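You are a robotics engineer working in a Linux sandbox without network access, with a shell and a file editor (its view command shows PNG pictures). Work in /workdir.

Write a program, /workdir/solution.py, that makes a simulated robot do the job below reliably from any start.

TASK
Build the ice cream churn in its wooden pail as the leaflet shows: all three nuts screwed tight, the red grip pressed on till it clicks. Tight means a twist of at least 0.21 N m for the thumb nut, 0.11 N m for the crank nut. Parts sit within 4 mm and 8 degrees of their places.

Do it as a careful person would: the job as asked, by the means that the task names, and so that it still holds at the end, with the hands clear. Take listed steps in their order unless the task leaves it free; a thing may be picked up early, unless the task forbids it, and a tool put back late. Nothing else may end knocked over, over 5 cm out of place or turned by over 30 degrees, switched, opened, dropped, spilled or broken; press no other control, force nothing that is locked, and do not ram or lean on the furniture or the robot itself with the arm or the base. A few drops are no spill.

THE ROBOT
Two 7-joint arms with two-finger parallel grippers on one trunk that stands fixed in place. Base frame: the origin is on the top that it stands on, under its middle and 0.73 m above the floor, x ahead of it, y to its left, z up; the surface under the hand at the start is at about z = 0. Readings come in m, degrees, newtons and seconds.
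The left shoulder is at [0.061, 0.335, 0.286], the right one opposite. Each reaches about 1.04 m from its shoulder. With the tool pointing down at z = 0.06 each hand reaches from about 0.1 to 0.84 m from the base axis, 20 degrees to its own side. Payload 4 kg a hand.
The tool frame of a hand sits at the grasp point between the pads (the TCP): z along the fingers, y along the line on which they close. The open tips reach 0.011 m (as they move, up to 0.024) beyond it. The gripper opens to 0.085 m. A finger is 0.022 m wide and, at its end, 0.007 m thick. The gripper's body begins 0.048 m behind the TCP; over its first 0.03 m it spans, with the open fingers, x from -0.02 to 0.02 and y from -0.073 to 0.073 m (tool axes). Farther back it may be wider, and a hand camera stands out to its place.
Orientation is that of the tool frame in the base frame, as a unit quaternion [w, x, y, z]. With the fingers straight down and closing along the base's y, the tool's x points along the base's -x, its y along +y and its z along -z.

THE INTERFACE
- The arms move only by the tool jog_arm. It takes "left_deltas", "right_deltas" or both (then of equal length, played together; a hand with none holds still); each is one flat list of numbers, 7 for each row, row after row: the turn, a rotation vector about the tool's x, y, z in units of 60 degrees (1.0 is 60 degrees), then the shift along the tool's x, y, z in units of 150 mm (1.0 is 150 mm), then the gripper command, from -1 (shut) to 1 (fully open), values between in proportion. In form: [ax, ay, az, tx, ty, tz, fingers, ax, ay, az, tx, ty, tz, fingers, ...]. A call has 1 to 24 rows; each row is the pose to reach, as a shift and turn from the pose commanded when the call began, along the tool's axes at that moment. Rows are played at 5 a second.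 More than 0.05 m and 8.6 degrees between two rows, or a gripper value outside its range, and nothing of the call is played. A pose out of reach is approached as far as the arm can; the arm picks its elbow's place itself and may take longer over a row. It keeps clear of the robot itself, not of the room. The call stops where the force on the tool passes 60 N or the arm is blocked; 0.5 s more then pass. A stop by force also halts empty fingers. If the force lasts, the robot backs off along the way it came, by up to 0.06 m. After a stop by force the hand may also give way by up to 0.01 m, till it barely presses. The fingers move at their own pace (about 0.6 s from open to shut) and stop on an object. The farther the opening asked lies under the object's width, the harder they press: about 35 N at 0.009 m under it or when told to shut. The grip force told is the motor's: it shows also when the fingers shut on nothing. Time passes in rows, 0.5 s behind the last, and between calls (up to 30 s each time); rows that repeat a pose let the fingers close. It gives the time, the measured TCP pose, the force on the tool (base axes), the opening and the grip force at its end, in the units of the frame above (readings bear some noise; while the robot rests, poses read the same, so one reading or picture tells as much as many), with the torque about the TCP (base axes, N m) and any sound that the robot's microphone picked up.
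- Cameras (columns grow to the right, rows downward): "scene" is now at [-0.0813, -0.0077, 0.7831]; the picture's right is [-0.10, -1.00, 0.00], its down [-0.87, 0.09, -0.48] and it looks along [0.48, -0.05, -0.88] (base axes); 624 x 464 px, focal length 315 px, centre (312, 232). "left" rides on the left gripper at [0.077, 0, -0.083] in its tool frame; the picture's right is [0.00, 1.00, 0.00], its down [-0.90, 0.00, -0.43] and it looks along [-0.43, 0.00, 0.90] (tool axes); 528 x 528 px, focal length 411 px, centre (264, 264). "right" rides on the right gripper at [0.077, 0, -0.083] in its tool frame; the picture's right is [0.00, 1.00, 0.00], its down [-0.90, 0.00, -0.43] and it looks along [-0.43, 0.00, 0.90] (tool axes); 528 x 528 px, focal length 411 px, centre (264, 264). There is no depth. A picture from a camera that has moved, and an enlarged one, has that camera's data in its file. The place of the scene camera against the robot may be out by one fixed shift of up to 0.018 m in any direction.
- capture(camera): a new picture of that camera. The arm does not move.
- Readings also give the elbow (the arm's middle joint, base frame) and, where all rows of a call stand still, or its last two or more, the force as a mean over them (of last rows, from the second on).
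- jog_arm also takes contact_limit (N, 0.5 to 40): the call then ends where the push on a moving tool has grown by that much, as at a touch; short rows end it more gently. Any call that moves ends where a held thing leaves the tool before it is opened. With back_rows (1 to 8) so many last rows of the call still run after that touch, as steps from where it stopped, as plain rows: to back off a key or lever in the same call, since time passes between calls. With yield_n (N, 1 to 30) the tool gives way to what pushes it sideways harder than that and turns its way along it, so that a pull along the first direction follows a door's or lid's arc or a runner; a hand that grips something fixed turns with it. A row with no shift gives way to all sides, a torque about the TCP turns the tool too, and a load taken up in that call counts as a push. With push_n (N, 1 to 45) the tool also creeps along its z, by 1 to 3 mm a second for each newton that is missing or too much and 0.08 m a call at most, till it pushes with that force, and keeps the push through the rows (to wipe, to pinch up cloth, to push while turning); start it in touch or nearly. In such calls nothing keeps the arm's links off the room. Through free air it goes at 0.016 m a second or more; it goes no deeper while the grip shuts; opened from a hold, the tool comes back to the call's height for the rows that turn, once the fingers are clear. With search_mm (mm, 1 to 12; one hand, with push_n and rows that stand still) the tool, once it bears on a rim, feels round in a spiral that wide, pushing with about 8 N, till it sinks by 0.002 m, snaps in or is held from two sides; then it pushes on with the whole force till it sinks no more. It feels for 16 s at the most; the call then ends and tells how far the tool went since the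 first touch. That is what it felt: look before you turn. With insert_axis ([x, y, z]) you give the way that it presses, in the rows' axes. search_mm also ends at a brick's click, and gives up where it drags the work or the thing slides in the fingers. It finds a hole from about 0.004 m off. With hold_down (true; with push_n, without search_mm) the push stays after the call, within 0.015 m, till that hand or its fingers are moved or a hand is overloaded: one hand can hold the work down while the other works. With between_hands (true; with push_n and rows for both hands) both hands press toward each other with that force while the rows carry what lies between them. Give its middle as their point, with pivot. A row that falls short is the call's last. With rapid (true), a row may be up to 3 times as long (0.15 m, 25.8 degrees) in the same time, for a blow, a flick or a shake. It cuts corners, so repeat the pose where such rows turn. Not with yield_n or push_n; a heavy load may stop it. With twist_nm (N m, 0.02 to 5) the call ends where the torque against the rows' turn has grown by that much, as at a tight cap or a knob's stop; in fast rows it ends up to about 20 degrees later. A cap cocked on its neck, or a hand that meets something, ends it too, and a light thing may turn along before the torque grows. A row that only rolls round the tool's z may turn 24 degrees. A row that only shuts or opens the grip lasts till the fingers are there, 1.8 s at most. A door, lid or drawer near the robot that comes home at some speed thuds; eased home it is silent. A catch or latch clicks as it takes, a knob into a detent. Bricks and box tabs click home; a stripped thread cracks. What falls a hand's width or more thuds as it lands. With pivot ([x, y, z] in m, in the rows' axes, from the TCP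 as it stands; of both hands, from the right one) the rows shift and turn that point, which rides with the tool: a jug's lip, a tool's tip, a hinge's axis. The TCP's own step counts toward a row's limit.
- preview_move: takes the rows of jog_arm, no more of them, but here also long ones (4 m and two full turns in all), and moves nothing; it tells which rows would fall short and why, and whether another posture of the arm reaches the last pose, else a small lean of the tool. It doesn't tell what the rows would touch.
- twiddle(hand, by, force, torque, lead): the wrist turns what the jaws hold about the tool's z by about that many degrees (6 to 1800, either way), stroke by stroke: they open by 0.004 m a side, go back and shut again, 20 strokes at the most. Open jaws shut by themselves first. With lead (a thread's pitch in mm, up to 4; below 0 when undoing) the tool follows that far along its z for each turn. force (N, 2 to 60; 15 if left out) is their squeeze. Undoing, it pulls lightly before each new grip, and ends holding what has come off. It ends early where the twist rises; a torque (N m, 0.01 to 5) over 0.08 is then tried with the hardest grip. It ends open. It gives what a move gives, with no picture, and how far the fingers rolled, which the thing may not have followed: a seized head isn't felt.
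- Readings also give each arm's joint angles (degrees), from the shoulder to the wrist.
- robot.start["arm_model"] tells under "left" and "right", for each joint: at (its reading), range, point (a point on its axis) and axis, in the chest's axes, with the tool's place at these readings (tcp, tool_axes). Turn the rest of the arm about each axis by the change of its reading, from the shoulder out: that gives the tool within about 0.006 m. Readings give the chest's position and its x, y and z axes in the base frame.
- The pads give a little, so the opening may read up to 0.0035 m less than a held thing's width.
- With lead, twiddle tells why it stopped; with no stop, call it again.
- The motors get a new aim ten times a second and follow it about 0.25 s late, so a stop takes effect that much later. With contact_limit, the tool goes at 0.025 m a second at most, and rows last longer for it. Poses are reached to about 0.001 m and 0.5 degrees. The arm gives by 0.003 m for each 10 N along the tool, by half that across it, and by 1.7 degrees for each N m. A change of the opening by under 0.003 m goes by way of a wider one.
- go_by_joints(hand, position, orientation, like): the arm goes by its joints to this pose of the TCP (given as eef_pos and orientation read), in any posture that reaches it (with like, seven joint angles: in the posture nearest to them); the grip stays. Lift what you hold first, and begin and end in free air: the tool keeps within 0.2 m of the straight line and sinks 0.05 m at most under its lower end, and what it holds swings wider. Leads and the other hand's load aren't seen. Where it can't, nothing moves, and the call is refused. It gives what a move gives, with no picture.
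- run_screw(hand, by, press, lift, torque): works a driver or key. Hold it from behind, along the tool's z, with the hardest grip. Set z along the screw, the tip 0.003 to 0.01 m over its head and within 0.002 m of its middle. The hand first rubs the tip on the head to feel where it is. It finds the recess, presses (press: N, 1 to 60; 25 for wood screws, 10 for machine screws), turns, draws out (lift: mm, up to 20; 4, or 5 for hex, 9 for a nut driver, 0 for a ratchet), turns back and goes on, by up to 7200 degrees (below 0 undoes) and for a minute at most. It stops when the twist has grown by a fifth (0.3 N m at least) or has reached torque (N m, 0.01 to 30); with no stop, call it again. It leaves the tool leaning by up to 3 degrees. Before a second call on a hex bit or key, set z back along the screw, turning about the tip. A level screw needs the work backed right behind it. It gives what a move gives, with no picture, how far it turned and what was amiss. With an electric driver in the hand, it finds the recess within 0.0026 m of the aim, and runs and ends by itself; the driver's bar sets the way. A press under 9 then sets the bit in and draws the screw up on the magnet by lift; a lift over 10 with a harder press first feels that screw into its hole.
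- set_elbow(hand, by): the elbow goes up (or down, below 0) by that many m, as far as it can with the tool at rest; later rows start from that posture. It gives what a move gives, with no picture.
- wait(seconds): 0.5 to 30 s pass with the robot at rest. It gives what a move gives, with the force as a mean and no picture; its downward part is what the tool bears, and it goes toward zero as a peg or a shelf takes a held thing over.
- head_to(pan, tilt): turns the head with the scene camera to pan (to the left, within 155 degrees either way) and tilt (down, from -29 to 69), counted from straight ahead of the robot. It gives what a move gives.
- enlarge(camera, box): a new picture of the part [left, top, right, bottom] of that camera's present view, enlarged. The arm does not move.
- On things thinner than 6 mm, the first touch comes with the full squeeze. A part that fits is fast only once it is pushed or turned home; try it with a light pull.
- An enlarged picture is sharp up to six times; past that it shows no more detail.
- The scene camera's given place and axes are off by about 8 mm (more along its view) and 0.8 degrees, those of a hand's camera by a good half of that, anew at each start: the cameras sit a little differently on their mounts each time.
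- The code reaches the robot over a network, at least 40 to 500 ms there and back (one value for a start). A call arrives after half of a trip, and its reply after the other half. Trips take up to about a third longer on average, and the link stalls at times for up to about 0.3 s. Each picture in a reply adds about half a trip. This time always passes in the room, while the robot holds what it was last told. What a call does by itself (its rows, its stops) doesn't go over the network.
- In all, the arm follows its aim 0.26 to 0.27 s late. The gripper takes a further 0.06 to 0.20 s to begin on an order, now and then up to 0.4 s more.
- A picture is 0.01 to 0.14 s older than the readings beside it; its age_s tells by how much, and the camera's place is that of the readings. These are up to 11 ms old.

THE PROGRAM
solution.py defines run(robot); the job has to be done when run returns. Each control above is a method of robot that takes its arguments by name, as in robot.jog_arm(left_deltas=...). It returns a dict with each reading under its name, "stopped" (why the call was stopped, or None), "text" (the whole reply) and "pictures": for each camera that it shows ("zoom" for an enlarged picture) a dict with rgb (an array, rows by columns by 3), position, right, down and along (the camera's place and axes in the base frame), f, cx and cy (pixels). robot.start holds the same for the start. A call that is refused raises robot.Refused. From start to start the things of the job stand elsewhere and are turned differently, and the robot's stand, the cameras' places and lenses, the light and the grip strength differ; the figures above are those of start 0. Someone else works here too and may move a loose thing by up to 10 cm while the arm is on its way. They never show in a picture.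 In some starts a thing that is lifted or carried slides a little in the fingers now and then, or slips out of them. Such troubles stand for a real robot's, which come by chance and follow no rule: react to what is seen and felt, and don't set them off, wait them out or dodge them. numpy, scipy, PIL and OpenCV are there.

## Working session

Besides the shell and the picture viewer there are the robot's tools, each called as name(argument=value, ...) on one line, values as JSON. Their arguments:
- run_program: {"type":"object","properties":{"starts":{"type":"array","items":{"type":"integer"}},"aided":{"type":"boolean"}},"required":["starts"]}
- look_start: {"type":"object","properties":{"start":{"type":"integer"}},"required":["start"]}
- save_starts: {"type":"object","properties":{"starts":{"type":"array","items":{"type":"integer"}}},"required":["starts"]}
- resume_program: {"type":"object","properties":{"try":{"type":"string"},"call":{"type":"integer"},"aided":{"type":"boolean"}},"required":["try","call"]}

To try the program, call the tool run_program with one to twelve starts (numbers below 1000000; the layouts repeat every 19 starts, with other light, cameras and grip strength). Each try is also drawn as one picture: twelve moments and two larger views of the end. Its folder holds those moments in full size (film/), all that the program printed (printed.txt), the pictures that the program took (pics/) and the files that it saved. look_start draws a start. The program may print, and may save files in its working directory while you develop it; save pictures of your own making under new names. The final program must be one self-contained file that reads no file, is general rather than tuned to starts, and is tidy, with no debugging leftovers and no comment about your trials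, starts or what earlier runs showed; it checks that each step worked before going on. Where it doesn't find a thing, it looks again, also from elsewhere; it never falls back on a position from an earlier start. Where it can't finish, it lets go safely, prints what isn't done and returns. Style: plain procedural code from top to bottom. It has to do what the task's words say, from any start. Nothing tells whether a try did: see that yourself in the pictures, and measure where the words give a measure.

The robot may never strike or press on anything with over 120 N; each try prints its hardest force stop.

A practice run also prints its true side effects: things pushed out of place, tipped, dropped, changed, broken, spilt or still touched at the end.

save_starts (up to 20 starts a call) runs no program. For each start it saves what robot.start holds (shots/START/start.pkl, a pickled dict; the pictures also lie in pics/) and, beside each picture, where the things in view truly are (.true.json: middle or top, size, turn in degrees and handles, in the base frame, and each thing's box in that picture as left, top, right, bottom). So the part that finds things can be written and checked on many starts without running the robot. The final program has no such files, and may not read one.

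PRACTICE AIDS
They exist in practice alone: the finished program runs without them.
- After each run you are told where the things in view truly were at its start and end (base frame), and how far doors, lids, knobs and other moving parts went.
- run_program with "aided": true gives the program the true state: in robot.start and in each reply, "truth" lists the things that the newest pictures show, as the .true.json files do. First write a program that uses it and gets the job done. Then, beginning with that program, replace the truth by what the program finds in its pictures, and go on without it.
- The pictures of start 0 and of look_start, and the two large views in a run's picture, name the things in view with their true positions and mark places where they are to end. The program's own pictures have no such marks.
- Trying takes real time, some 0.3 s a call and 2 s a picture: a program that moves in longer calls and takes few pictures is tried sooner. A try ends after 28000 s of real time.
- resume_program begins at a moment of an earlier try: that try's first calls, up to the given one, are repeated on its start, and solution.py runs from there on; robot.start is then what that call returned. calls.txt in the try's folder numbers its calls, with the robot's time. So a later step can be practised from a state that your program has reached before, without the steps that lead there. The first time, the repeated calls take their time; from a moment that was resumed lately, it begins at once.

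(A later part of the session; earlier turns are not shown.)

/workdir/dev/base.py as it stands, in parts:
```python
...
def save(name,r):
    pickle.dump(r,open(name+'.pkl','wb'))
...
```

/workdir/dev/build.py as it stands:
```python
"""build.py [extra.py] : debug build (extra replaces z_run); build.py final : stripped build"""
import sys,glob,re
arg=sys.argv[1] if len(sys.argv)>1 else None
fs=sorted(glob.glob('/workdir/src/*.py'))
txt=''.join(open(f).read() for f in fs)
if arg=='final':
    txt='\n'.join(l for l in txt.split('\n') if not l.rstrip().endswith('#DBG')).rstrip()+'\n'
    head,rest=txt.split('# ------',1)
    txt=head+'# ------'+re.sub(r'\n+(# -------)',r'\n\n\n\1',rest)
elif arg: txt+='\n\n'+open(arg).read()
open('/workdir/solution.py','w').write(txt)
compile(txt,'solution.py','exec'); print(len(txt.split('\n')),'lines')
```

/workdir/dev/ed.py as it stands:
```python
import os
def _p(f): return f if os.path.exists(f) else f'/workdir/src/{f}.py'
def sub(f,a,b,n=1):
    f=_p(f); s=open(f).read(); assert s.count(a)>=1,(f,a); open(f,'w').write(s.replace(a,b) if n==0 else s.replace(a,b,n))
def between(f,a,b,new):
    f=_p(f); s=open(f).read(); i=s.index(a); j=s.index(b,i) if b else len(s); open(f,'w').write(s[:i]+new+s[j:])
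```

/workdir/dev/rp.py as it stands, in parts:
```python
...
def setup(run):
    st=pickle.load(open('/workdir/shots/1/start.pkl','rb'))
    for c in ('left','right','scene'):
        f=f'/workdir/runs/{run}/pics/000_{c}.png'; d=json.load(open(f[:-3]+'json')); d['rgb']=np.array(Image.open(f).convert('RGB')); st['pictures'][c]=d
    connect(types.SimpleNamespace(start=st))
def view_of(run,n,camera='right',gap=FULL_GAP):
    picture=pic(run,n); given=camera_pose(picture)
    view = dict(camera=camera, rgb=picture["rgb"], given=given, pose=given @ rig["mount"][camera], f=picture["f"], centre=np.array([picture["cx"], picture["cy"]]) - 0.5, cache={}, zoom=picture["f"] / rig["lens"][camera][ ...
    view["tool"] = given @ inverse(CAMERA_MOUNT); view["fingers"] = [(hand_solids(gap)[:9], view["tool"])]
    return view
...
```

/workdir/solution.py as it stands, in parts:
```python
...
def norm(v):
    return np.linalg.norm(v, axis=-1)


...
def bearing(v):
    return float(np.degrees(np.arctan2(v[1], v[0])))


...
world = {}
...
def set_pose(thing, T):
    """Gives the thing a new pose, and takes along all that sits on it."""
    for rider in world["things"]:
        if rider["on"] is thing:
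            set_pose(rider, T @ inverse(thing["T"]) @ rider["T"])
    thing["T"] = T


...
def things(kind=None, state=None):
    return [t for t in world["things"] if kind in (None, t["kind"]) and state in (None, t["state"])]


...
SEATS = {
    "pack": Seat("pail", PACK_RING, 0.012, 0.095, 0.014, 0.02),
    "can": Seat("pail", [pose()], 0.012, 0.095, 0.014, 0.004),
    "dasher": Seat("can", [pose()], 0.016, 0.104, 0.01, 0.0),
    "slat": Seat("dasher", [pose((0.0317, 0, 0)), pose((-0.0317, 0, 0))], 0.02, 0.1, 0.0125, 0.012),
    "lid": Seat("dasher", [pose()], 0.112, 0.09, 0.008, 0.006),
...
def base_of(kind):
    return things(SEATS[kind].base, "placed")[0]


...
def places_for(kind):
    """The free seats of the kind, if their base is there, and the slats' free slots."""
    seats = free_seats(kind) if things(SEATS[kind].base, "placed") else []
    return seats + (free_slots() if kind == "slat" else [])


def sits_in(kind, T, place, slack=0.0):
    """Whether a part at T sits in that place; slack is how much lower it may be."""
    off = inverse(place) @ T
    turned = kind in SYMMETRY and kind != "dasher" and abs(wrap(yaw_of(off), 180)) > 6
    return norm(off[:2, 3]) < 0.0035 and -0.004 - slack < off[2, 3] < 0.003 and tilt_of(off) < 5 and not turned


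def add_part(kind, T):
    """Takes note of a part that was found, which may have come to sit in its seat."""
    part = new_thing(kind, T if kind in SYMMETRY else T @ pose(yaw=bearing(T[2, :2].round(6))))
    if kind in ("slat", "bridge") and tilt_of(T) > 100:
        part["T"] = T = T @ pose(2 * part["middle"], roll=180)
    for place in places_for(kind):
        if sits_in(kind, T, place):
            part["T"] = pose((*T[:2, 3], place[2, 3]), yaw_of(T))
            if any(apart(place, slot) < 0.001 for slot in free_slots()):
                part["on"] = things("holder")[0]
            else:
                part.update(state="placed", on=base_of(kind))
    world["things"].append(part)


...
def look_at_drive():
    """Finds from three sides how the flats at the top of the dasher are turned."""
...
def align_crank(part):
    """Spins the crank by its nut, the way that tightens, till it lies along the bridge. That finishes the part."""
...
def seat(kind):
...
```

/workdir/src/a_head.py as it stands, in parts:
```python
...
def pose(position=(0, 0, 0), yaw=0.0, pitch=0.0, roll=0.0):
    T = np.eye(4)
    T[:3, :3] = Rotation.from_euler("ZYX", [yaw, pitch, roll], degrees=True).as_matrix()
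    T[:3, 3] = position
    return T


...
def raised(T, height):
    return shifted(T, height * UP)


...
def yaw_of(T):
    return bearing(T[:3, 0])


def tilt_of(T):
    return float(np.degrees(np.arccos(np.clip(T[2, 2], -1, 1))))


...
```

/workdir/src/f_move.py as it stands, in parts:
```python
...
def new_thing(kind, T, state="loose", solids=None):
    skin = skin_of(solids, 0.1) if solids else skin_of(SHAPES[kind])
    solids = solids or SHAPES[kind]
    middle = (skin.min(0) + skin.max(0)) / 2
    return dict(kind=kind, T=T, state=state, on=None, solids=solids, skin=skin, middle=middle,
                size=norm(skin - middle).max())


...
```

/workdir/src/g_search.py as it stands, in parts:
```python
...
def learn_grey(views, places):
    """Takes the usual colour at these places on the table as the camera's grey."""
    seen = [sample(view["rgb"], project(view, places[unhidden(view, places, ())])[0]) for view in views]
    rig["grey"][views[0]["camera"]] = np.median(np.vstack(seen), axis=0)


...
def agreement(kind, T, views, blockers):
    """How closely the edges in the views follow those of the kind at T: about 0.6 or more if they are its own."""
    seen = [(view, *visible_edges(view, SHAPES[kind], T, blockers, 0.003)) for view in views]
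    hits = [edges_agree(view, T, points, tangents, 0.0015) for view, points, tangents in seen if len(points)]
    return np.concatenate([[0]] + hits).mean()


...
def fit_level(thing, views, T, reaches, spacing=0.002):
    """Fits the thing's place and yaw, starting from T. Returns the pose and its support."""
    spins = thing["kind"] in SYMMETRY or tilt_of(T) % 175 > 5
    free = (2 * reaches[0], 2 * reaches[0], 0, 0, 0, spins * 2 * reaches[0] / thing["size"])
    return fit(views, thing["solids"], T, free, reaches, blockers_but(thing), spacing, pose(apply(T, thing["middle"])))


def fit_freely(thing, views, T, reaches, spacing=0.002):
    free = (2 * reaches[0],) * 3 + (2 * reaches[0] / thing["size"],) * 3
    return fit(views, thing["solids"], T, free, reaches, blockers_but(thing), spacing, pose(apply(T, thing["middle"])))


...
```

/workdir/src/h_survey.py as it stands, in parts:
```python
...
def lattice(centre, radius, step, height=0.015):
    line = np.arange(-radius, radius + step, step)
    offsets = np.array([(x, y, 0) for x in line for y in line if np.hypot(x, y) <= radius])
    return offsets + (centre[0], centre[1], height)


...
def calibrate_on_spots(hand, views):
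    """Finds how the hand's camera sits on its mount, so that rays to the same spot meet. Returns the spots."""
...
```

run_program(starts=[173,178,184,189], aided=false)

```text
start 173: the program ran to its end; ended at 1479 s after 617 calls; force stops 0; side effects: none; picture: runs/048_start173/film.png
truly, at the start (base frame, m): churn pail middle [0.268, -0.297, 0.089], turned -170.0 degrees; freezer pack middle [0.37, 0.099, 0.048], turned -47.0 degrees; freezer pack middle [0.468, -0.2, 0.048], turned -11.0 degrees; freezer pack middle [0.476, -0.313, 0.048], turned 25.0 degrees; freezer pack middle [0.429, -0.443, 0.048], turned -81.0 degrees; freezer pack middle [0.5, -0.002, 0.048], turned -101.0 degrees; freezer pack middle [0.494, -0.468, 0.048], turned -56.0 degrees; scraper slat middle [0.41, 0.027, 0.054], turned -10.0 degrees; scraper slat middle [0.403, -0.013, 0.054], turned -10.0 degrees; churn can middle [0.289, -0.042, 0.054], turned 15.0 degrees; churn dasher middle [0.469, -0.122, 0.093], turned -88.0 degrees; can lid middle [0.326, -0.624, 0.014], turned -58.0 degrees; churn bridge middle [0.334, -0.507, 0.008], turned -1.0 degrees; bearing bush middle [0.612, 0.065, 0.01], turned -123.0 degrees; thumb nut middle [0.299, 0.064, 0.009], turned 138.0 degrees; thumb nut middle [0.173, 0.102, 0.009], turned 62.0 degrees
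truly, at the end (base frame, m): churn pail middle [0.311, -0.298, 0.089], turned -150.0 degrees; freezer pack middle [0.344, -0.241, 0.06], turned 149.0 degrees; freezer pack middle [0.376, -0.297, 0.06], turned -90.0 degrees; freezer pack middle [0.278, -0.353, 0.06], turned -29.0 degrees; freezer pack middle [0.246, -0.298, 0.06], turned -90.0 degrees; freezer pack middle [0.344, -0.355, 0.06], turned -150.0 degrees; freezer pack middle [0.278, -0.241, 0.06], turned 30.0 degrees; scraper slat middle [0.283, -0.314, 0.066], turned -151.0 degrees; scraper slat middle [0.338, -0.284, 0.066], turned 29.0 degrees; churn can middle [0.312, -0.298, 0.066], turned 31.0 degrees; churn dasher middle [0.311, -0.299, 0.109], turned -151.0 degrees; can lid middle [0.312, -0.299, 0.126], turned -6.0 degrees; churn bridge middle [0.312, -0.298, 0.158], turned 30.0 degrees; bearing bush middle [0.312, -0.299, 0.163], turned -165.0 degrees; churn crank middle [0.338, -0.284, 0.194], turned 29.0 degrees; thumb nut middle [0.399, -0.247, 0.174], turned 73.0 degrees
Looking again: the lid is not where it was.
The churn is built.

start 178: the program ran to its end; ended at 2481 s after 990 calls; force stops 0; side effects: none; picture: runs/048_start178/film.png
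truly, at the start (base frame, m): churn pail middle [0.23, -0.4, 0.089], turned -90.0 degrees; freezer pack middle [0.396, -0.412, 0.048], turned -30.0 degrees; freezer pack middle [0.059, -0.434, 0.048], turned 165.0 degrees; freezer pack middle [0.264, -0.683, 0.048], turned -53.0 degrees; freezer pack middle [0.372, -0.347, 0.048], turned -89.0 degrees; freezer pack middle [0.267, -0.186, 0.048], turned -101.0 degrees; freezer pack middle [0.365, -0.488, 0.048], turned -95.0 degrees; scraper slat middle [0.263, -0.051, 0.054], turned 8.0 degrees; scraper slat middle [0.269, -0.091, 0.054], turned 8.0 degrees; churn can middle [0.085, -0.193, 0.054], turned 169.0 degrees; churn dasher middle [0.366, -0.211, 0.093], turned -94.0 degrees; can lid middle [0.074, -0.614, 0.014], turned 59.0 degrees; churn bridge middle [0.31, -0.566, 0.008], turned 9.0 degrees; bearing bush middle [0.37, -0.079, 0.01], turned -108.0 degrees; churn crank middle [0.406, -0.79, 0.023], turned 168.0 degrees; thumb nut middle [-0.013, -0.189, 0.009], turned 106.0 degrees
truly, at the end (base frame, m): churn pail middle [0.228, -0.399, 0.089], turned -90.0 degrees; freezer pack middle [0.196, -0.343, 0.06], turned 27.0 degrees; freezer pack middle [0.293, -0.4, 0.06], turned -91.0 degrees; freezer pack middle [0.163, -0.399, 0.06], turned -90.0 degrees; freezer pack middle [0.26, -0.455, 0.06], turned 31.0 degrees; freezer pack middle [0.194, -0.456, 0.06], turned 152.0 degrees; freezer pack middle [0.26, -0.343, 0.06], turned -29.0 degrees; churn can middle [0.229, -0.399, 0.066], turned 70.0 degrees; churn dasher middle [0.229, -0.401, 0.109], turned -103.0 degrees; can lid middle [0.229, -0.4, 0.126], turned 126.0 degrees; churn bridge middle [0.229, -0.399, 0.158], turned -90.0 degrees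; bearing bush middle [0.229, -0.4, 0.163], turned -172.0 degrees; churn crank middle [0.236, -0.37, 0.194], turned 76.0 degrees; thumb nut middle [0.229, -0.298, 0.174], turned -122.0 degrees; thumb nut middle [0.228, -0.5, 0.174], turned -151.0 degrees; crank nut middle [0.229, -0.4, 0.199], turned -70.0 degrees
Looking again: the pack is not where it was.
Looking again: no clear way for the left hand.
Looking again: the grip is not where it was.
Looking again: the grip is not where it was.
Looking again: the grip is not where it was.
Looking again: the grip is not where it was.
Looking again: the grip had to be dragged.
Looking again: the grip is not where it was.
Looking again: the grip had to be dragged.
Looking again: the grip had to be dragged.
Looking again: the grip had to be dragged.
Looking again: the grip had to be dragged.
Looking again: the grip had to be dragged.
Not finished (the grip had to be dragged): grip not in place, grip not pressed on

start 184: the program ran to its end; ended at 1323 s after 608 calls; force stops 0; side effects: none; picture: runs/048_start184/film.png
truly, at the start (base frame, m): churn pail middle [0.587, -0.403, 0.089], turned -45.0 degrees; freezer pack middle [0.472, -0.007, 0.048], turned 144.0 degrees; freezer pack middle [0.434, -0.516, 0.048], turned 95.0 degrees; freezer pack middle [0.741, -0.371, 0.048], turned -1.0 degrees; freezer pack middle [0.535, -0.065, 0.048], turned -6.0 degrees; freezer pack middle [0.911, -0.477, 0.048], turned 133.0 degrees; freezer pack middle [0.771, -0.46, 0.048], turned -168.0 degrees; scraper slat middle [0.424, -0.091, 0.054], turned 52.0 degrees; scraper slat middle [0.456, -0.115, 0.054], turned 52.0 degrees; churn can middle [0.427, -0.282, 0.054], turned -15.0 degrees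; churn dasher middle [0.552, -0.182, 0.093], turned -44.0 degrees; can lid middle [0.713, -0.669, 0.014], turned -32.0 degrees; churn bridge middle [0.595, -0.762, 0.008], turned 154.0 degrees; bearing bush middle [0.343, -0.163, 0.01], turned -176.0 degrees; churn crank middle [0.47, -0.571, 0.023], turned -149.0 degrees; thumb nut middle [0.347, -0.415, 0.009], turned -143.0 degrees
truly, at the end (base frame, m): churn pail middle [0.588, -0.403, 0.089], turned -45.0 degrees; freezer pack middle [0.571, -0.341, 0.06], turned -165.0 degrees; freezer pack middle [0.543, -0.449, 0.06], turned 135.0 degrees; freezer pack middle [0.605, -0.466, 0.06], turned 15.0 degrees; freezer pack middle [0.527, -0.386, 0.06], turned 76.0 degrees; freezer pack middle [0.651, -0.42, 0.06], turned 76.0 degrees; freezer pack middle [0.635, -0.357, 0.06], turned 135.0 degrees; scraper slat middle [0.568, -0.383, 0.066], turned 135.0 degrees; scraper slat middle [0.613, -0.426, 0.066], turned -45.0 degrees; churn can middle [0.589, -0.403, 0.066], turned -32.0 degrees; churn dasher middle [0.59, -0.404, 0.109], turned 135.0 degrees; can lid middle [0.59, -0.403, 0.126], turned -11.0 degrees; churn bridge middle [0.589, -0.404, 0.158], turned 135.0 degrees; bearing bush middle [0.59, -0.404, 0.163], turned 140.0 degrees; churn crank middle [0.569, -0.382, 0.195], turned 135.0 degrees; thumb nut middle [0.517, -0.332, 0.174], turned -148.0 degrees
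Looking again: the grip is not where it was.
Looking again: the grip is not where it was.
The churn is built.

start 189: the program ran to its end; ended at 2582 s after 908 calls; force stops 0; side effects: none; picture: runs/048_start189/film.png
truly, at the start (base frame, m): churn pail middle [0.219, -0.474, 0.089], turned 178.0 degrees; freezer pack middle [0.323, -0.127, 0.048], turned -137.0 degrees; freezer pack middle [0.571, -0.806, 0.048], turned 68.0 degrees; freezer pack middle [0.513, -0.687, 0.048], turned 78.0 degrees; freezer pack middle [0.346, -0.25, 0.048], turned 155.0 degrees; freezer pack middle [0.375, -0.434, 0.048], turned -113.0 degrees; freezer pack middle [0.476, -0.462, 0.048], turned -117.0 degrees; scraper slat middle [0.545, -0.196, 0.054], turned -3.0 degrees; scraper slat middle [0.543, -0.236, 0.054], turned -3.0 degrees; churn can middle [0.188, -0.292, 0.054], turned 8.0 degrees; churn dasher middle [0.465, -0.325, 0.093], turned -90.0 degrees; can lid middle [0.297, -0.767, 0.014], turned -68.0 degrees; churn bridge middle [0.457, -0.655, 0.008], turned -89.0 degrees; bearing bush middle [0.197, -0.138, 0.01], turned -97.0 degrees; churn crank middle [0.105, -0.708, 0.023], turned -81.0 degrees; thumb nut middle [0.323, -0.328, 0.009], turned 161.0 degrees
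truly, at the end (base frame, m): churn pail middle [0.23, -0.492, 0.089], turned -171.0 degrees; freezer pack middle [0.22, -0.428, 0.06], turned -172.0 degrees; freezer pack middle [0.28, -0.451, 0.06], turned 129.0 degrees; churn can middle [0.23, -0.493, 0.066], turned -116.0 degrees; churn dasher middle [0.231, -0.493, 0.109], turned 136.0 degrees; can lid middle [0.231, -0.492, 0.126], turned -48.0 degrees; churn bridge middle [0.231, -0.492, 0.158], turned 9.0 degrees; bearing bush middle [0.197, -0.138, 0.01], turned -97.0 degrees; churn crank middle [0.105, -0.708, 0.023], turned -81.0 degrees; thumb nut middle [0.548, -0.28, 0.015], turned -168.0 degrees; lolly stick middle [0.475, -0.049, 0.065], turned 0.0 degrees; lolly stick middle [0.475, -0.019, 0.065], turned 0.0 degrees; slat block middle [0.549, -0.22, 0.014], turned -107.0 degrees; lolly mould middle [0.365, -0.04, 0.038], turned -90.0 degrees; lolly stick middle [0.475, 0.013, 0.065], turned 0.0 degrees; lolly mould middle [0.28, -0.04, 0.038], turned -90.0 degrees
Looking again: the right arm was stopped on its way: stopped (right hand): the held thing left the tool; the commanded pose is now the measured one.
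Looking again: the right arm was stopped on its way: stopped (right hand): the held thing left the tool; the commanded pose is now the measured one.
Looking again: the right arm was stopped on its way: stopped (right hand): the held thing left the tool; the commanded pose is now the measured one.
Looking again: the right arm was stopped on its way: stopped (right hand): the held thing left the tool; the commanded pose is now the measured one.
Looking again: the right arm was stopped on its way: stopped (right hand): the held thing left the tool; the commanded pose is now the measured one.
Looking again: not found: thumb nut.
Looking again: the right hand has no place to look from.
Looking again: the right hand has no place to look from.
Looking again: not found: thumb nut.
Looking again: the right hand has no place to look from.
Looking again: the right hand has no place to look from.
Looking again: not found: thumb nut.
Not finished (not found: thumb nut): thumb nut not in place, bush not in place, crank not in place, crank nut not in place, grip not in place, thumb nut not tight, crank nut not tight, grip not pressed on
```

```bash
cd /workdir; python3 - <<'EOF'
from PIL import Image,ImageDraw
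import glob,os
for run,name,cnt in (('048_start178','a',60),('048_start189','b',60)):
    fs=sorted(glob.glob(f'/workdir/runs/{run}/pics/*.png'),key=lambda f:int(os.path.basename(f).split('_')[0]))
    print(run,len(fs),[os.path.basename(f)[:-4] for f in fs[-150::10]])
    fs=fs[-150:] if name=='a' else fs[-200:]
    fs=[f for f in fs if 'zoom' in f][-48:] if name=='a' else fs[::len(fs)//48][:48]
    W=Image.new('RGB',(8*240,6*240))
    for k,f in enumerate(fs):
        im=Image.open(f).convert('RGB').resize((240,240)); ImageDraw.Draw(im).text((3,3),os.path.basename(f)[:-4],fill=(255,255,0)); W.paste(im,(k%8*240,k//8*240))
    W.save(f'/workdir/view/{name}.png')
EOF
```

```text
048_start178 254 ['356_zoom', '395_left', '493_right', '569_zoom', '599_zoom', '703_zoom', '743_zoom', '786_right', '822_zoom', '853_right', '882_zoom', '914_zoom', '949_right', '980_zoom', '1017_right']
048_start189 339 ['603_right', '629_right', '655_zoom', '683_right', '707_zoom', '731_zoom', '756_right', '781_zoom', '806_right', '830_zoom', '855_right', '879_zoom', '902_right', '925_left', '952_right']
```

View /workdir/view/a.png

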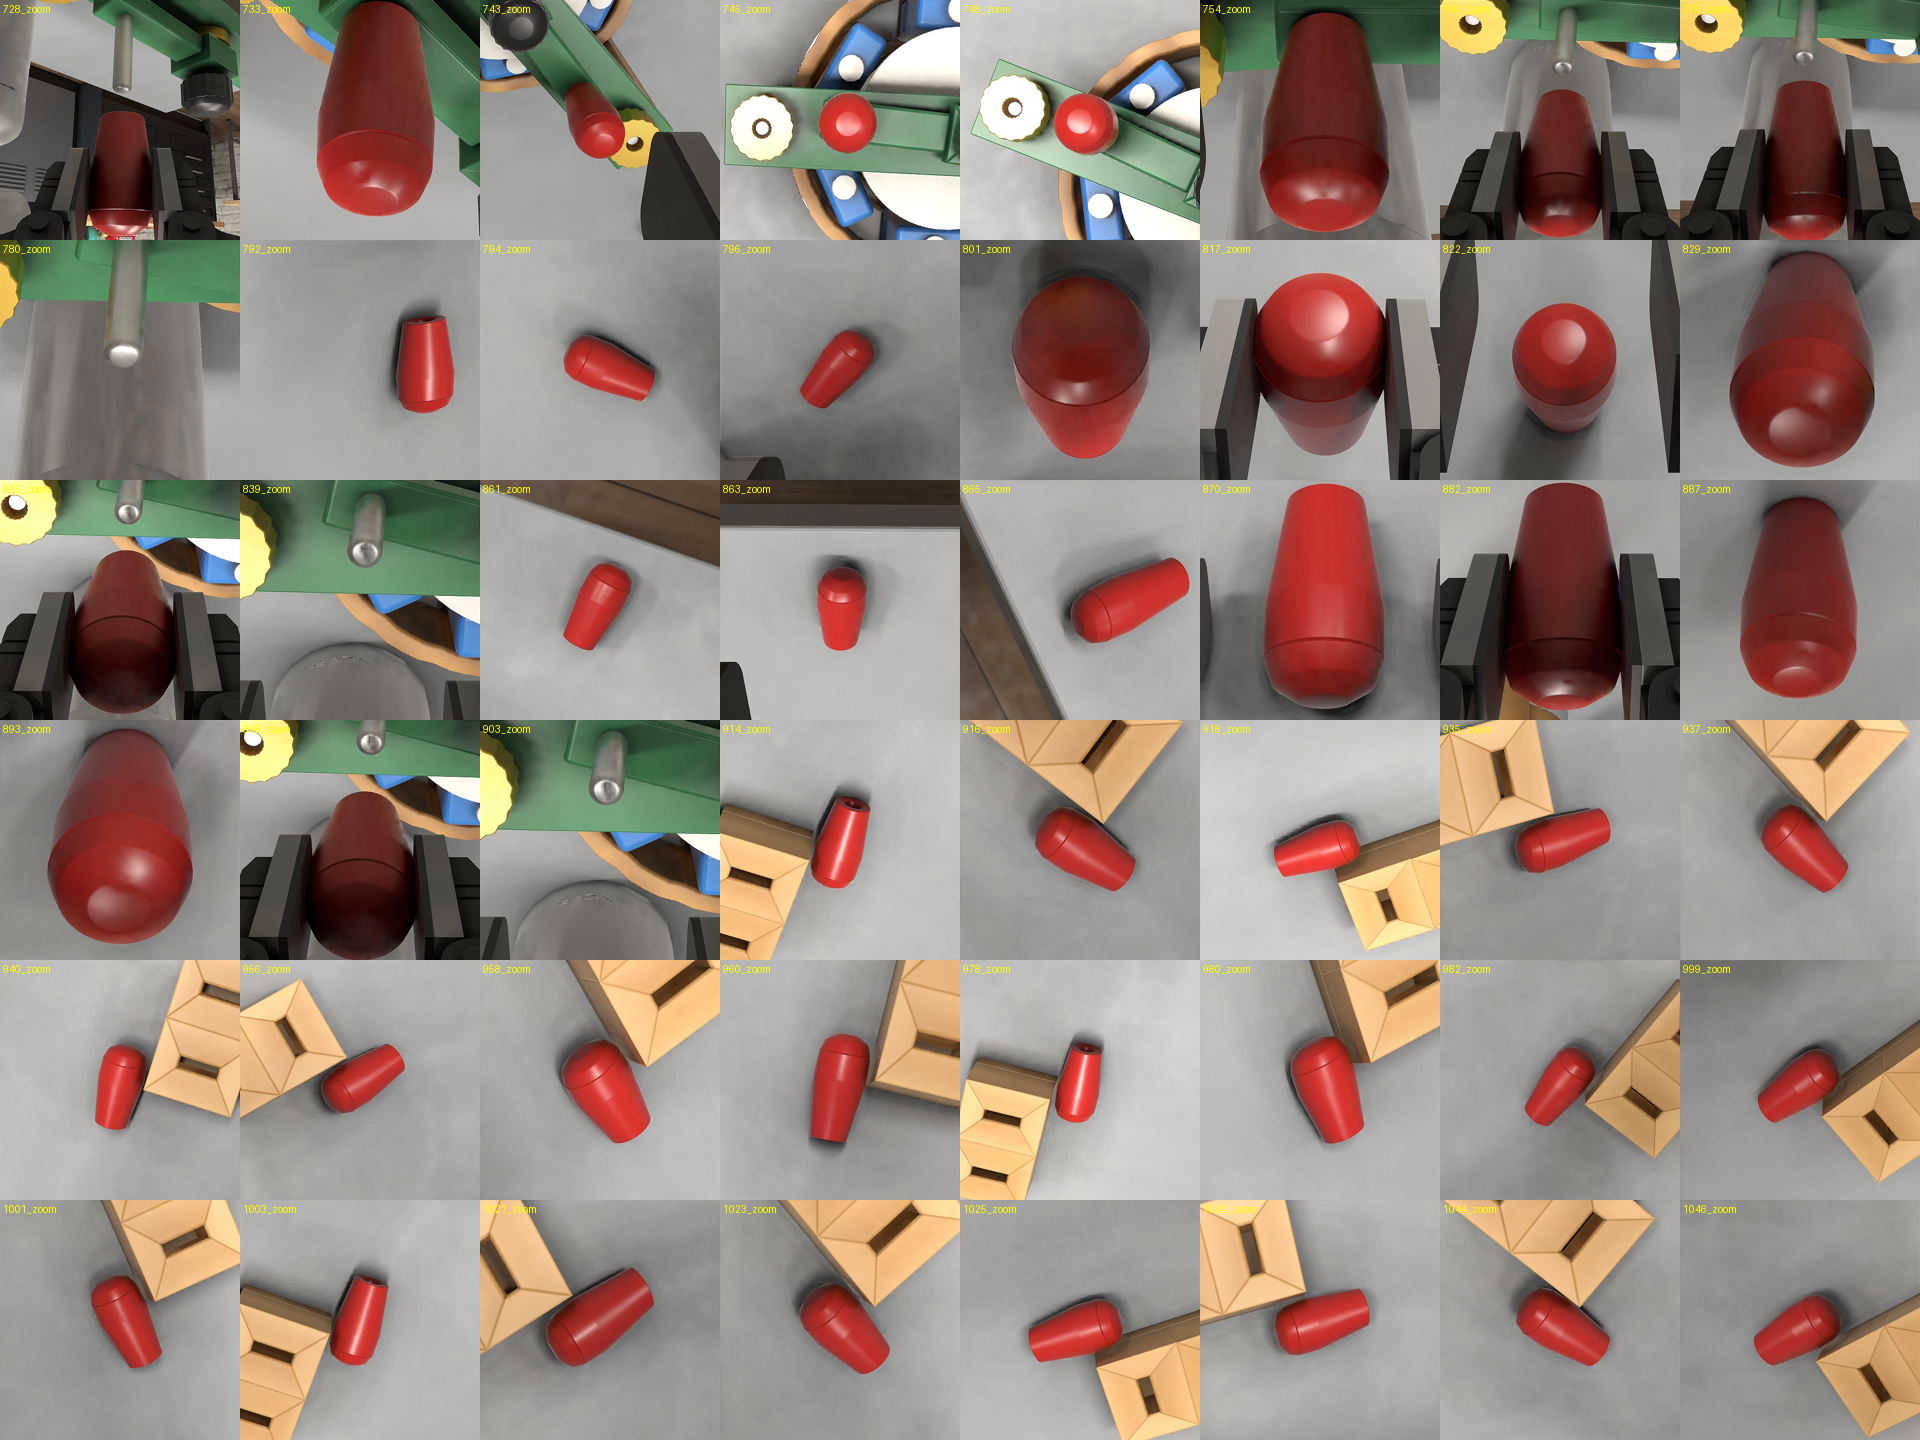

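View /workdir/view/b.png

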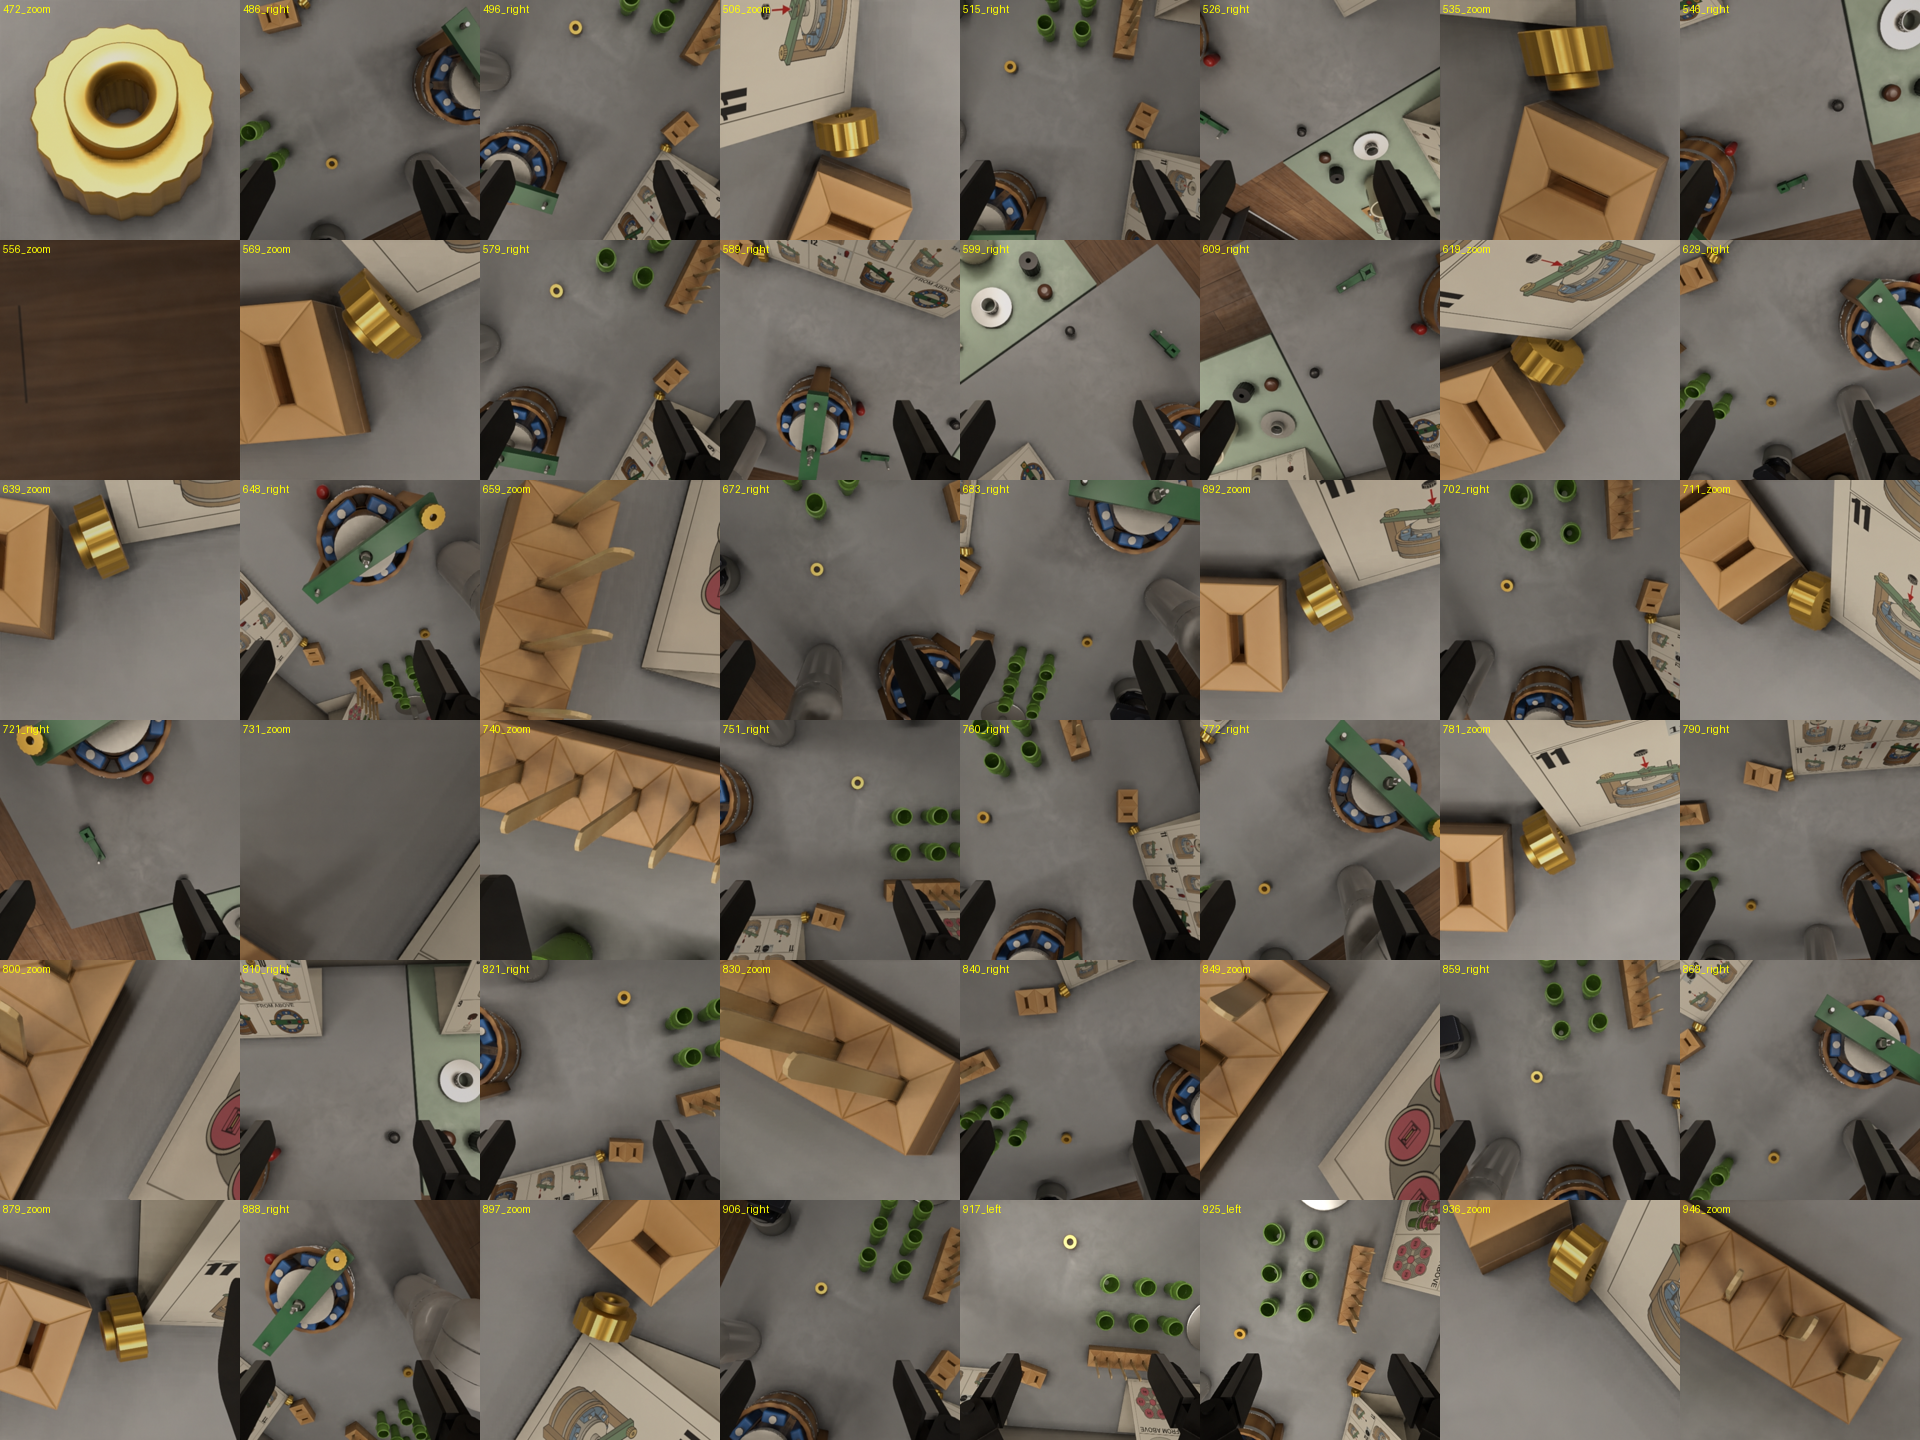

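```bash
cd /workdir; cat > /tmp/t9.py <<'EOF'
exec(open('/workdir/dev/rp.py').read())
import os
def cal(run,c):
    ns=sorted(int(os.path.basename(f).split('_')[0]) for f in glob.glob(f'runs/{run}/pics/*_right.png'))[1:15]
    setup(run); views=[view_of(run,n) for n in ns]; learn_grey(views,lattice(np.array(c),0.4,0.03)); calibrate_on_spots('right',views)
run='048_start178'; cal(run,(0.23,-0.4,0))
print([os.path.basename(f)[:-4] for f in sorted(glob.glob(f'runs/{run}/pics/7[0-6]*.png'))])
vs=[view_of(run,n) for n in (743,745,748)]
grip=new_thing('grip',pose()); crank=new_thing('crank',pose())
best=max((fit_level(crank,vs,pose((0.229,-0.4,0.1715),y),(0.004,0.002,0.001)) for y in (76,82,88,94)),key=lambda e:e[1]); print('crank',best[0][:3,3],yaw_of(best[0]),best[1])
S=best[0]@pose((0.062,0,0.009)); print('seat',S[:3,3])
for h in (0,0.005,0.01,0.02):
    T,s=fit_freely(grip,vs,raised(S,h),(0.004,0.002,0.001)); print(h,T[:3,3],round(tilt_of(T),1),round(s,2),round(agreement('grip',T,vs,()),2))
EOF
timeout 100 python3 /tmp/t9.py; grep -n -B1 -A22 "^def next_step" src/z_run.py | cut -c1-130
```

```text
['702_right', '703_zoom', '711_right', '715_right', '717_zoom', '726_right', '728_zoom', '733_zoom', '736_right', '738_right', '740_right', '743_zoom', '745_zoom', '748_zoom', '752_right', '754_zoom', '758_right', '760_zoom']
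crank [ 0.228 -0.399  0.172] 85.44309358834346 0.6733731426866653
seat [ 0.233 -0.337  0.181]
0 [ 0.233 -0.337  0.181] 3.2 0.95 0.8
0.005 [ 0.233 -0.337  0.181] 3.2 0.95 0.79
0.01 [ 0.233 -0.337  0.181] 3.2 0.95 0.8
0.02 [ 0.233 -0.337  0.181] 3.6 0.95 0.79
5-
6:def next_step():
7-    """The first step of the leaflet that is not done yet, and what it is done to; None at the end."""
8-    if not things("pail")[0].get("done"):
9-        return (place_pail,)
10-    for kind in list(PARTS)[1:]:
11-        if things(kind, "loose"):
12-            return seat, kind
13-        for nut in things(kind) if kind in NUTS else ():
14-            if not nut.get("done"):
15-                return screw, nut
16-        if kind == "crank nut" and not things("crank")[0].get("done"):
17-            return align_crank, things("crank")[0]
18-    if not world["clicked"]:
19-        return (press_grip,)
20-    return None if things("grip")[0].get("done") else (align_crank, things("grip")[0])
21-
22-
23-def seat(kind):
24-    if kind == "slat":
25-        offer_slot()
26-    if kind == "crank":
27-        look_at_drive()
28-    world["clicked"] = False
```

```bash
cd /workdir; cat > /tmp/e.py <<'EOF'
exec(open('/workdir/dev/ed.py').read())
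sub('z_run','''        if kind == "crank nut" and not things("crank")[0].get("done"):
            return align_crank, things("crank")[0]
''','')
sub('z_run','''        look_at_drive()
''','''        look_at_drive()
    if kind == "grip":
        align_crank(base_of(kind))
''')
sub('j_build','''    """Takes note of a part that was found, which may have come to sit in its seat."""
''','''    """Takes note of a part that was found, which may sit in its seat. A grip on the pin tells how the crank lies."""
    if kind == "grip" and places_for(kind) and abs(T[2, 3] - SEATS[kind].height) < 0.004 and tilt_of(T) < 8:
        hub = base_of(kind)["T"][:3, 3]
        set_pose(base_of(kind), pose(hub, bearing(T[:3, 3] - hub)))
''')
sub('j_build','''    return norm(off[:2, 3]) < 0.0035 and -0.004 - slack < off[2, 3] < 0.003 and tilt_of(off) < 5 and not turned
''','''    upright = tilt_of(off) < (8 if kind == "grip" else 5)
    return norm(off[:2, 3]) < 0.0035 and -0.004 - slack < off[2, 3] < 0.003 and upright and not turned
''')
EOF
python3 /tmp/e.py && python3 dev/build.py final && python3 dev/lint.py; diff final_v2.py solution.py; cat > /tmp/t10.py <<'EOF'
exec(open('/workdir/dev/rp.py').read())
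setup('048_start178')
d=new_thing('dasher',pose((0.229,-0.4,0.016)),'placed'); c=dict(new_thing('crank',pose((0.229,-0.4,0.1715),90),'placed'),on=d)
world['things']=[d,c]
add_part('grip',pose((0.234,-0.338,0.181),0,3.2)); print([(t['kind'],t['state'],round(yaw_of(t['T']),1)) for t in things()])
world['things']=[d,c]; add_part('grip',pose((0.3,-0.3,0))); print([(t['kind'],t['state']) for t in things()])
world['things']=[new_thing('crank',pose())]; add_part('grip',pose((0.3,-0.3,0.18))); print([(t['kind'],t['state']) for t in things()])
EOF
python3 /tmp/t10.py; cp solution.py final_v3.py
```

```text
2650 lines
unused []
dups []
undefined []
long []
2650 lines
blank runs 0
1980c1980,1981
<     return norm(off[:2, 3]) < 0.0035 and -0.004 - slack < off[2, 3] < 0.003 and tilt_of(off) < 5 and not turned
---
>     upright = tilt_of(off) < (8 if kind == "grip" else 5)
>     return norm(off[:2, 3]) < 0.0035 and -0.004 - slack < off[2, 3] < 0.003 and upright and not turned
1984c1985,1988
<     """Takes note of a part that was found, which may have come to sit in its seat."""
---
>     """Takes note of a part that was found, which may sit in its seat. A grip on the pin tells how the crank lies."""
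>     if kind == "grip" and places_for(kind) and abs(T[2, 3] - SEATS[kind].height) < 0.004 and tilt_of(T) < 8:
>         hub = base_of(kind)["T"][:3, 3]
>         set_pose(base_of(kind), pose(hub, bearing(T[:3, 3] - hub)))
2561,2562d2564
<         if kind == "crank nut" and not things("crank")[0].get("done"):
<             return align_crank, things("crank")[0]
2572a2575,2576
>     if kind == "grip":
>         align_crank(base_of(kind))
[('dasher', 'placed', 0.0), ('crank', 'placed', 85.4), ('grip', 'placed', 0.0)]
[('dasher', 'placed'), ('crank', 'placed'), ('grip', 'loose')]
[('crank', 'loose'), ('grip', 'loose')]
```

```bash
cd /workdir; cmp solution.py final_v3.py && echo same; wc -l solution.py; python -c "import ast;ast.parse(open('solution.py').read());print('ok')"
```

```text
same
2649 solution.py
ok
```

```bash
cd /workdir; nproc; ls -d */ | head -30; ls -ld --time-style=full-iso tries/04[6-8]* 2>/dev/null | head -40; ls -l --time-style=full-iso final_v*.py
```

```text
2
dev/
pics/
runs/
shots/
src/
src_bak1/
src_bak2/
src_bak3/
src_bak4/
src_bak5/
src_bak6/
src_bak7/
src_bak8/
start0/
states/
view/
-rw-r--r-- 1 agent agent 125700 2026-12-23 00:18:57.827990633 +0000 final_v1.py
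-rw-r--r-- 1 agent agent 127450 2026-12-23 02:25:46.620171410 +0000 final_v2.py
-rw-r--r-- 1 agent agent 127683 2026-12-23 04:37:57.345291233 +0000 final_v3.py
```

run_program(starts=[171,181], aided=false)

```text
start 171: the program ran to its end; ended at 1636 s after 734 calls; force stops 0; side effects: none; picture: runs/049_start171/film.png
truly, at the start (base frame, m): churn pail middle [0.301, -0.158, 0.089], turned -87.0 degrees; freezer pack middle [0.499, -0.086, 0.048], turned 105.0 degrees; freezer pack middle [0.466, -0.243, 0.048], turned 166.0 degrees; freezer pack middle [0.439, -0.367, 0.048], turned 48.0 degrees; freezer pack middle [0.53, 0.14, 0.048], turned -9.0 degrees; freezer pack middle [0.468, -0.177, 0.048], turned -88.0 degrees; freezer pack middle [0.427, -0.126, 0.048], turned -92.0 degrees; scraper slat middle [0.438, 0.211, 0.054], turned 7.0 degrees; scraper slat middle [0.442, 0.172, 0.054], turned 7.0 degrees; churn can middle [0.13, 0.025, 0.054], turned 176.0 degrees; churn dasher middle [0.437, 0.04, 0.093], turned -89.0 degrees; can lid middle [0.563, -0.494, 0.014], turned -138.0 degrees; churn bridge middle [0.35, -0.31, 0.008], turned 0.0 degrees; bearing bush middle [0.242, 0.203, 0.01], turned 159.0 degrees; churn crank middle [0.141, -0.371, 0.023], turned -84.0 degrees; thumb nut middle [0.275, 0.076, 0.009], turned 98.0 degrees
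truly, at the end (base frame, m): churn pail middle [0.301, -0.159, 0.089], turned -87.0 degrees; freezer pack middle [0.366, -0.155, 0.06], turned 93.0 degrees; freezer pack middle [0.266, -0.104, 0.06], turned -147.0 degrees; freezer pack middle [0.236, -0.162, 0.06], turned 94.0 degrees; freezer pack middle [0.272, -0.217, 0.06], turned -26.0 degrees; freezer pack middle [0.337, -0.213, 0.06], turned -148.0 degrees; freezer pack middle [0.33, -0.101, 0.06], turned 152.0 degrees; scraper slat middle [0.304, -0.19, 0.066], turned -87.0 degrees; scraper slat middle [0.301, -0.128, 0.066], turned 93.0 degrees; churn can middle [0.302, -0.159, 0.066], turned 132.0 degrees; churn dasher middle [0.302, -0.159, 0.109], turned -87.0 degrees; can lid middle [0.302, -0.159, 0.126], turned -89.0 degrees; churn bridge middle [0.301, -0.158, 0.158], turned 93.0 degrees; bearing bush middle [0.302, -0.159, 0.163], turned 125.0 degrees; churn crank middle [0.3, -0.129, 0.194], turned 93.0 degrees; thumb nut middle [0.306, -0.26, 0.174], turned 36.0 degrees
Looking again: the grip is not where it was.
The churn is built.

start 181: the program ran to its end; ended at 1588 s after 603 calls; force stops 0; side effects: none; picture: runs/049_start181/film.png
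truly, at the start (base frame, m): churn pail middle [0.272, -0.058, 0.089], turned -88.0 degrees; freezer pack middle [0.461, 0.235, 0.048], turned -12.0 degrees; freezer pack middle [0.421, 0.033, 0.048], turned -108.0 degrees; freezer pack middle [0.394, -0.049, 0.048], turned -87.0 degrees; freezer pack middle [0.47, 0.026, 0.048], turned -90.0 degrees; freezer pack middle [0.46, -0.237, 0.048], turned -96.0 degrees; freezer pack middle [0.397, -0.313, 0.048], turned -8.0 degrees; scraper slat middle [0.369, 0.289, 0.054], turned 21.0 degrees; scraper slat middle [0.383, 0.251, 0.054], turned 21.0 degrees; churn can middle [0.209, 0.16, 0.054], turned -90.0 degrees; churn dasher middle [0.358, 0.145, 0.093], turned 130.0 degrees; can lid middle [0.29, -0.337, 0.014], turned -77.0 degrees; churn bridge middle [0.289, -0.211, 0.008], turned 1.0 degrees; bearing bush middle [0.123, -0.056, 0.01], turned 128.0 degrees; churn crank middle [0.165, -0.289, 0.023], turned -33.0 degrees; thumb nut middle [0.3, 0.306, 0.009], turned 87.0 degrees
truly, at the end (base frame, m): churn pail middle [0.271, -0.059, 0.089], turned -90.0 degrees; freezer pack middle [0.305, -0.117, 0.06], turned -152.0 degrees; freezer pack middle [0.239, -0.002, 0.06], turned -150.0 degrees; freezer pack middle [0.304, -0.002, 0.06], turned 151.0 degrees; freezer pack middle [0.337, -0.059, 0.06], turned -89.0 degrees; freezer pack middle [0.206, -0.061, 0.06], turned -89.0 degrees; freezer pack middle [0.239, -0.115, 0.06], turned -30.0 degrees; scraper slat middle [0.272, -0.09, 0.066], turned -89.0 degrees; scraper slat middle [0.27, -0.028, 0.066], turned 91.0 degrees; churn can middle [0.271, -0.06, 0.066], turned -86.0 degrees; churn dasher middle [0.271, -0.059, 0.109], turned 91.0 degrees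; can lid middle [0.271, -0.059, 0.126], turned -28.0 degrees; churn bridge middle [0.271, -0.06, 0.158], turned 90.0 degrees; bearing bush middle [0.271, -0.06, 0.163], turned -4.0 degrees; churn crank middle [0.272, -0.089, 0.195], turned -89.0 degrees; thumb nut middle [0.27, 0.042, 0.174], turned 99.0 degrees
Looking again: the slat is not where it was.
The churn is built.
```

```bash
cd /workdir; cmp solution.py final_v3.py && echo same; tail -5 runs/049_start171/printed.txt runs/049_start181/printed.txt; ls runs/049_start171
```

```text
same
calls.txt
film
film.png
pics
printed.txt
solution.pytail: option used in invalid context -- 5
```

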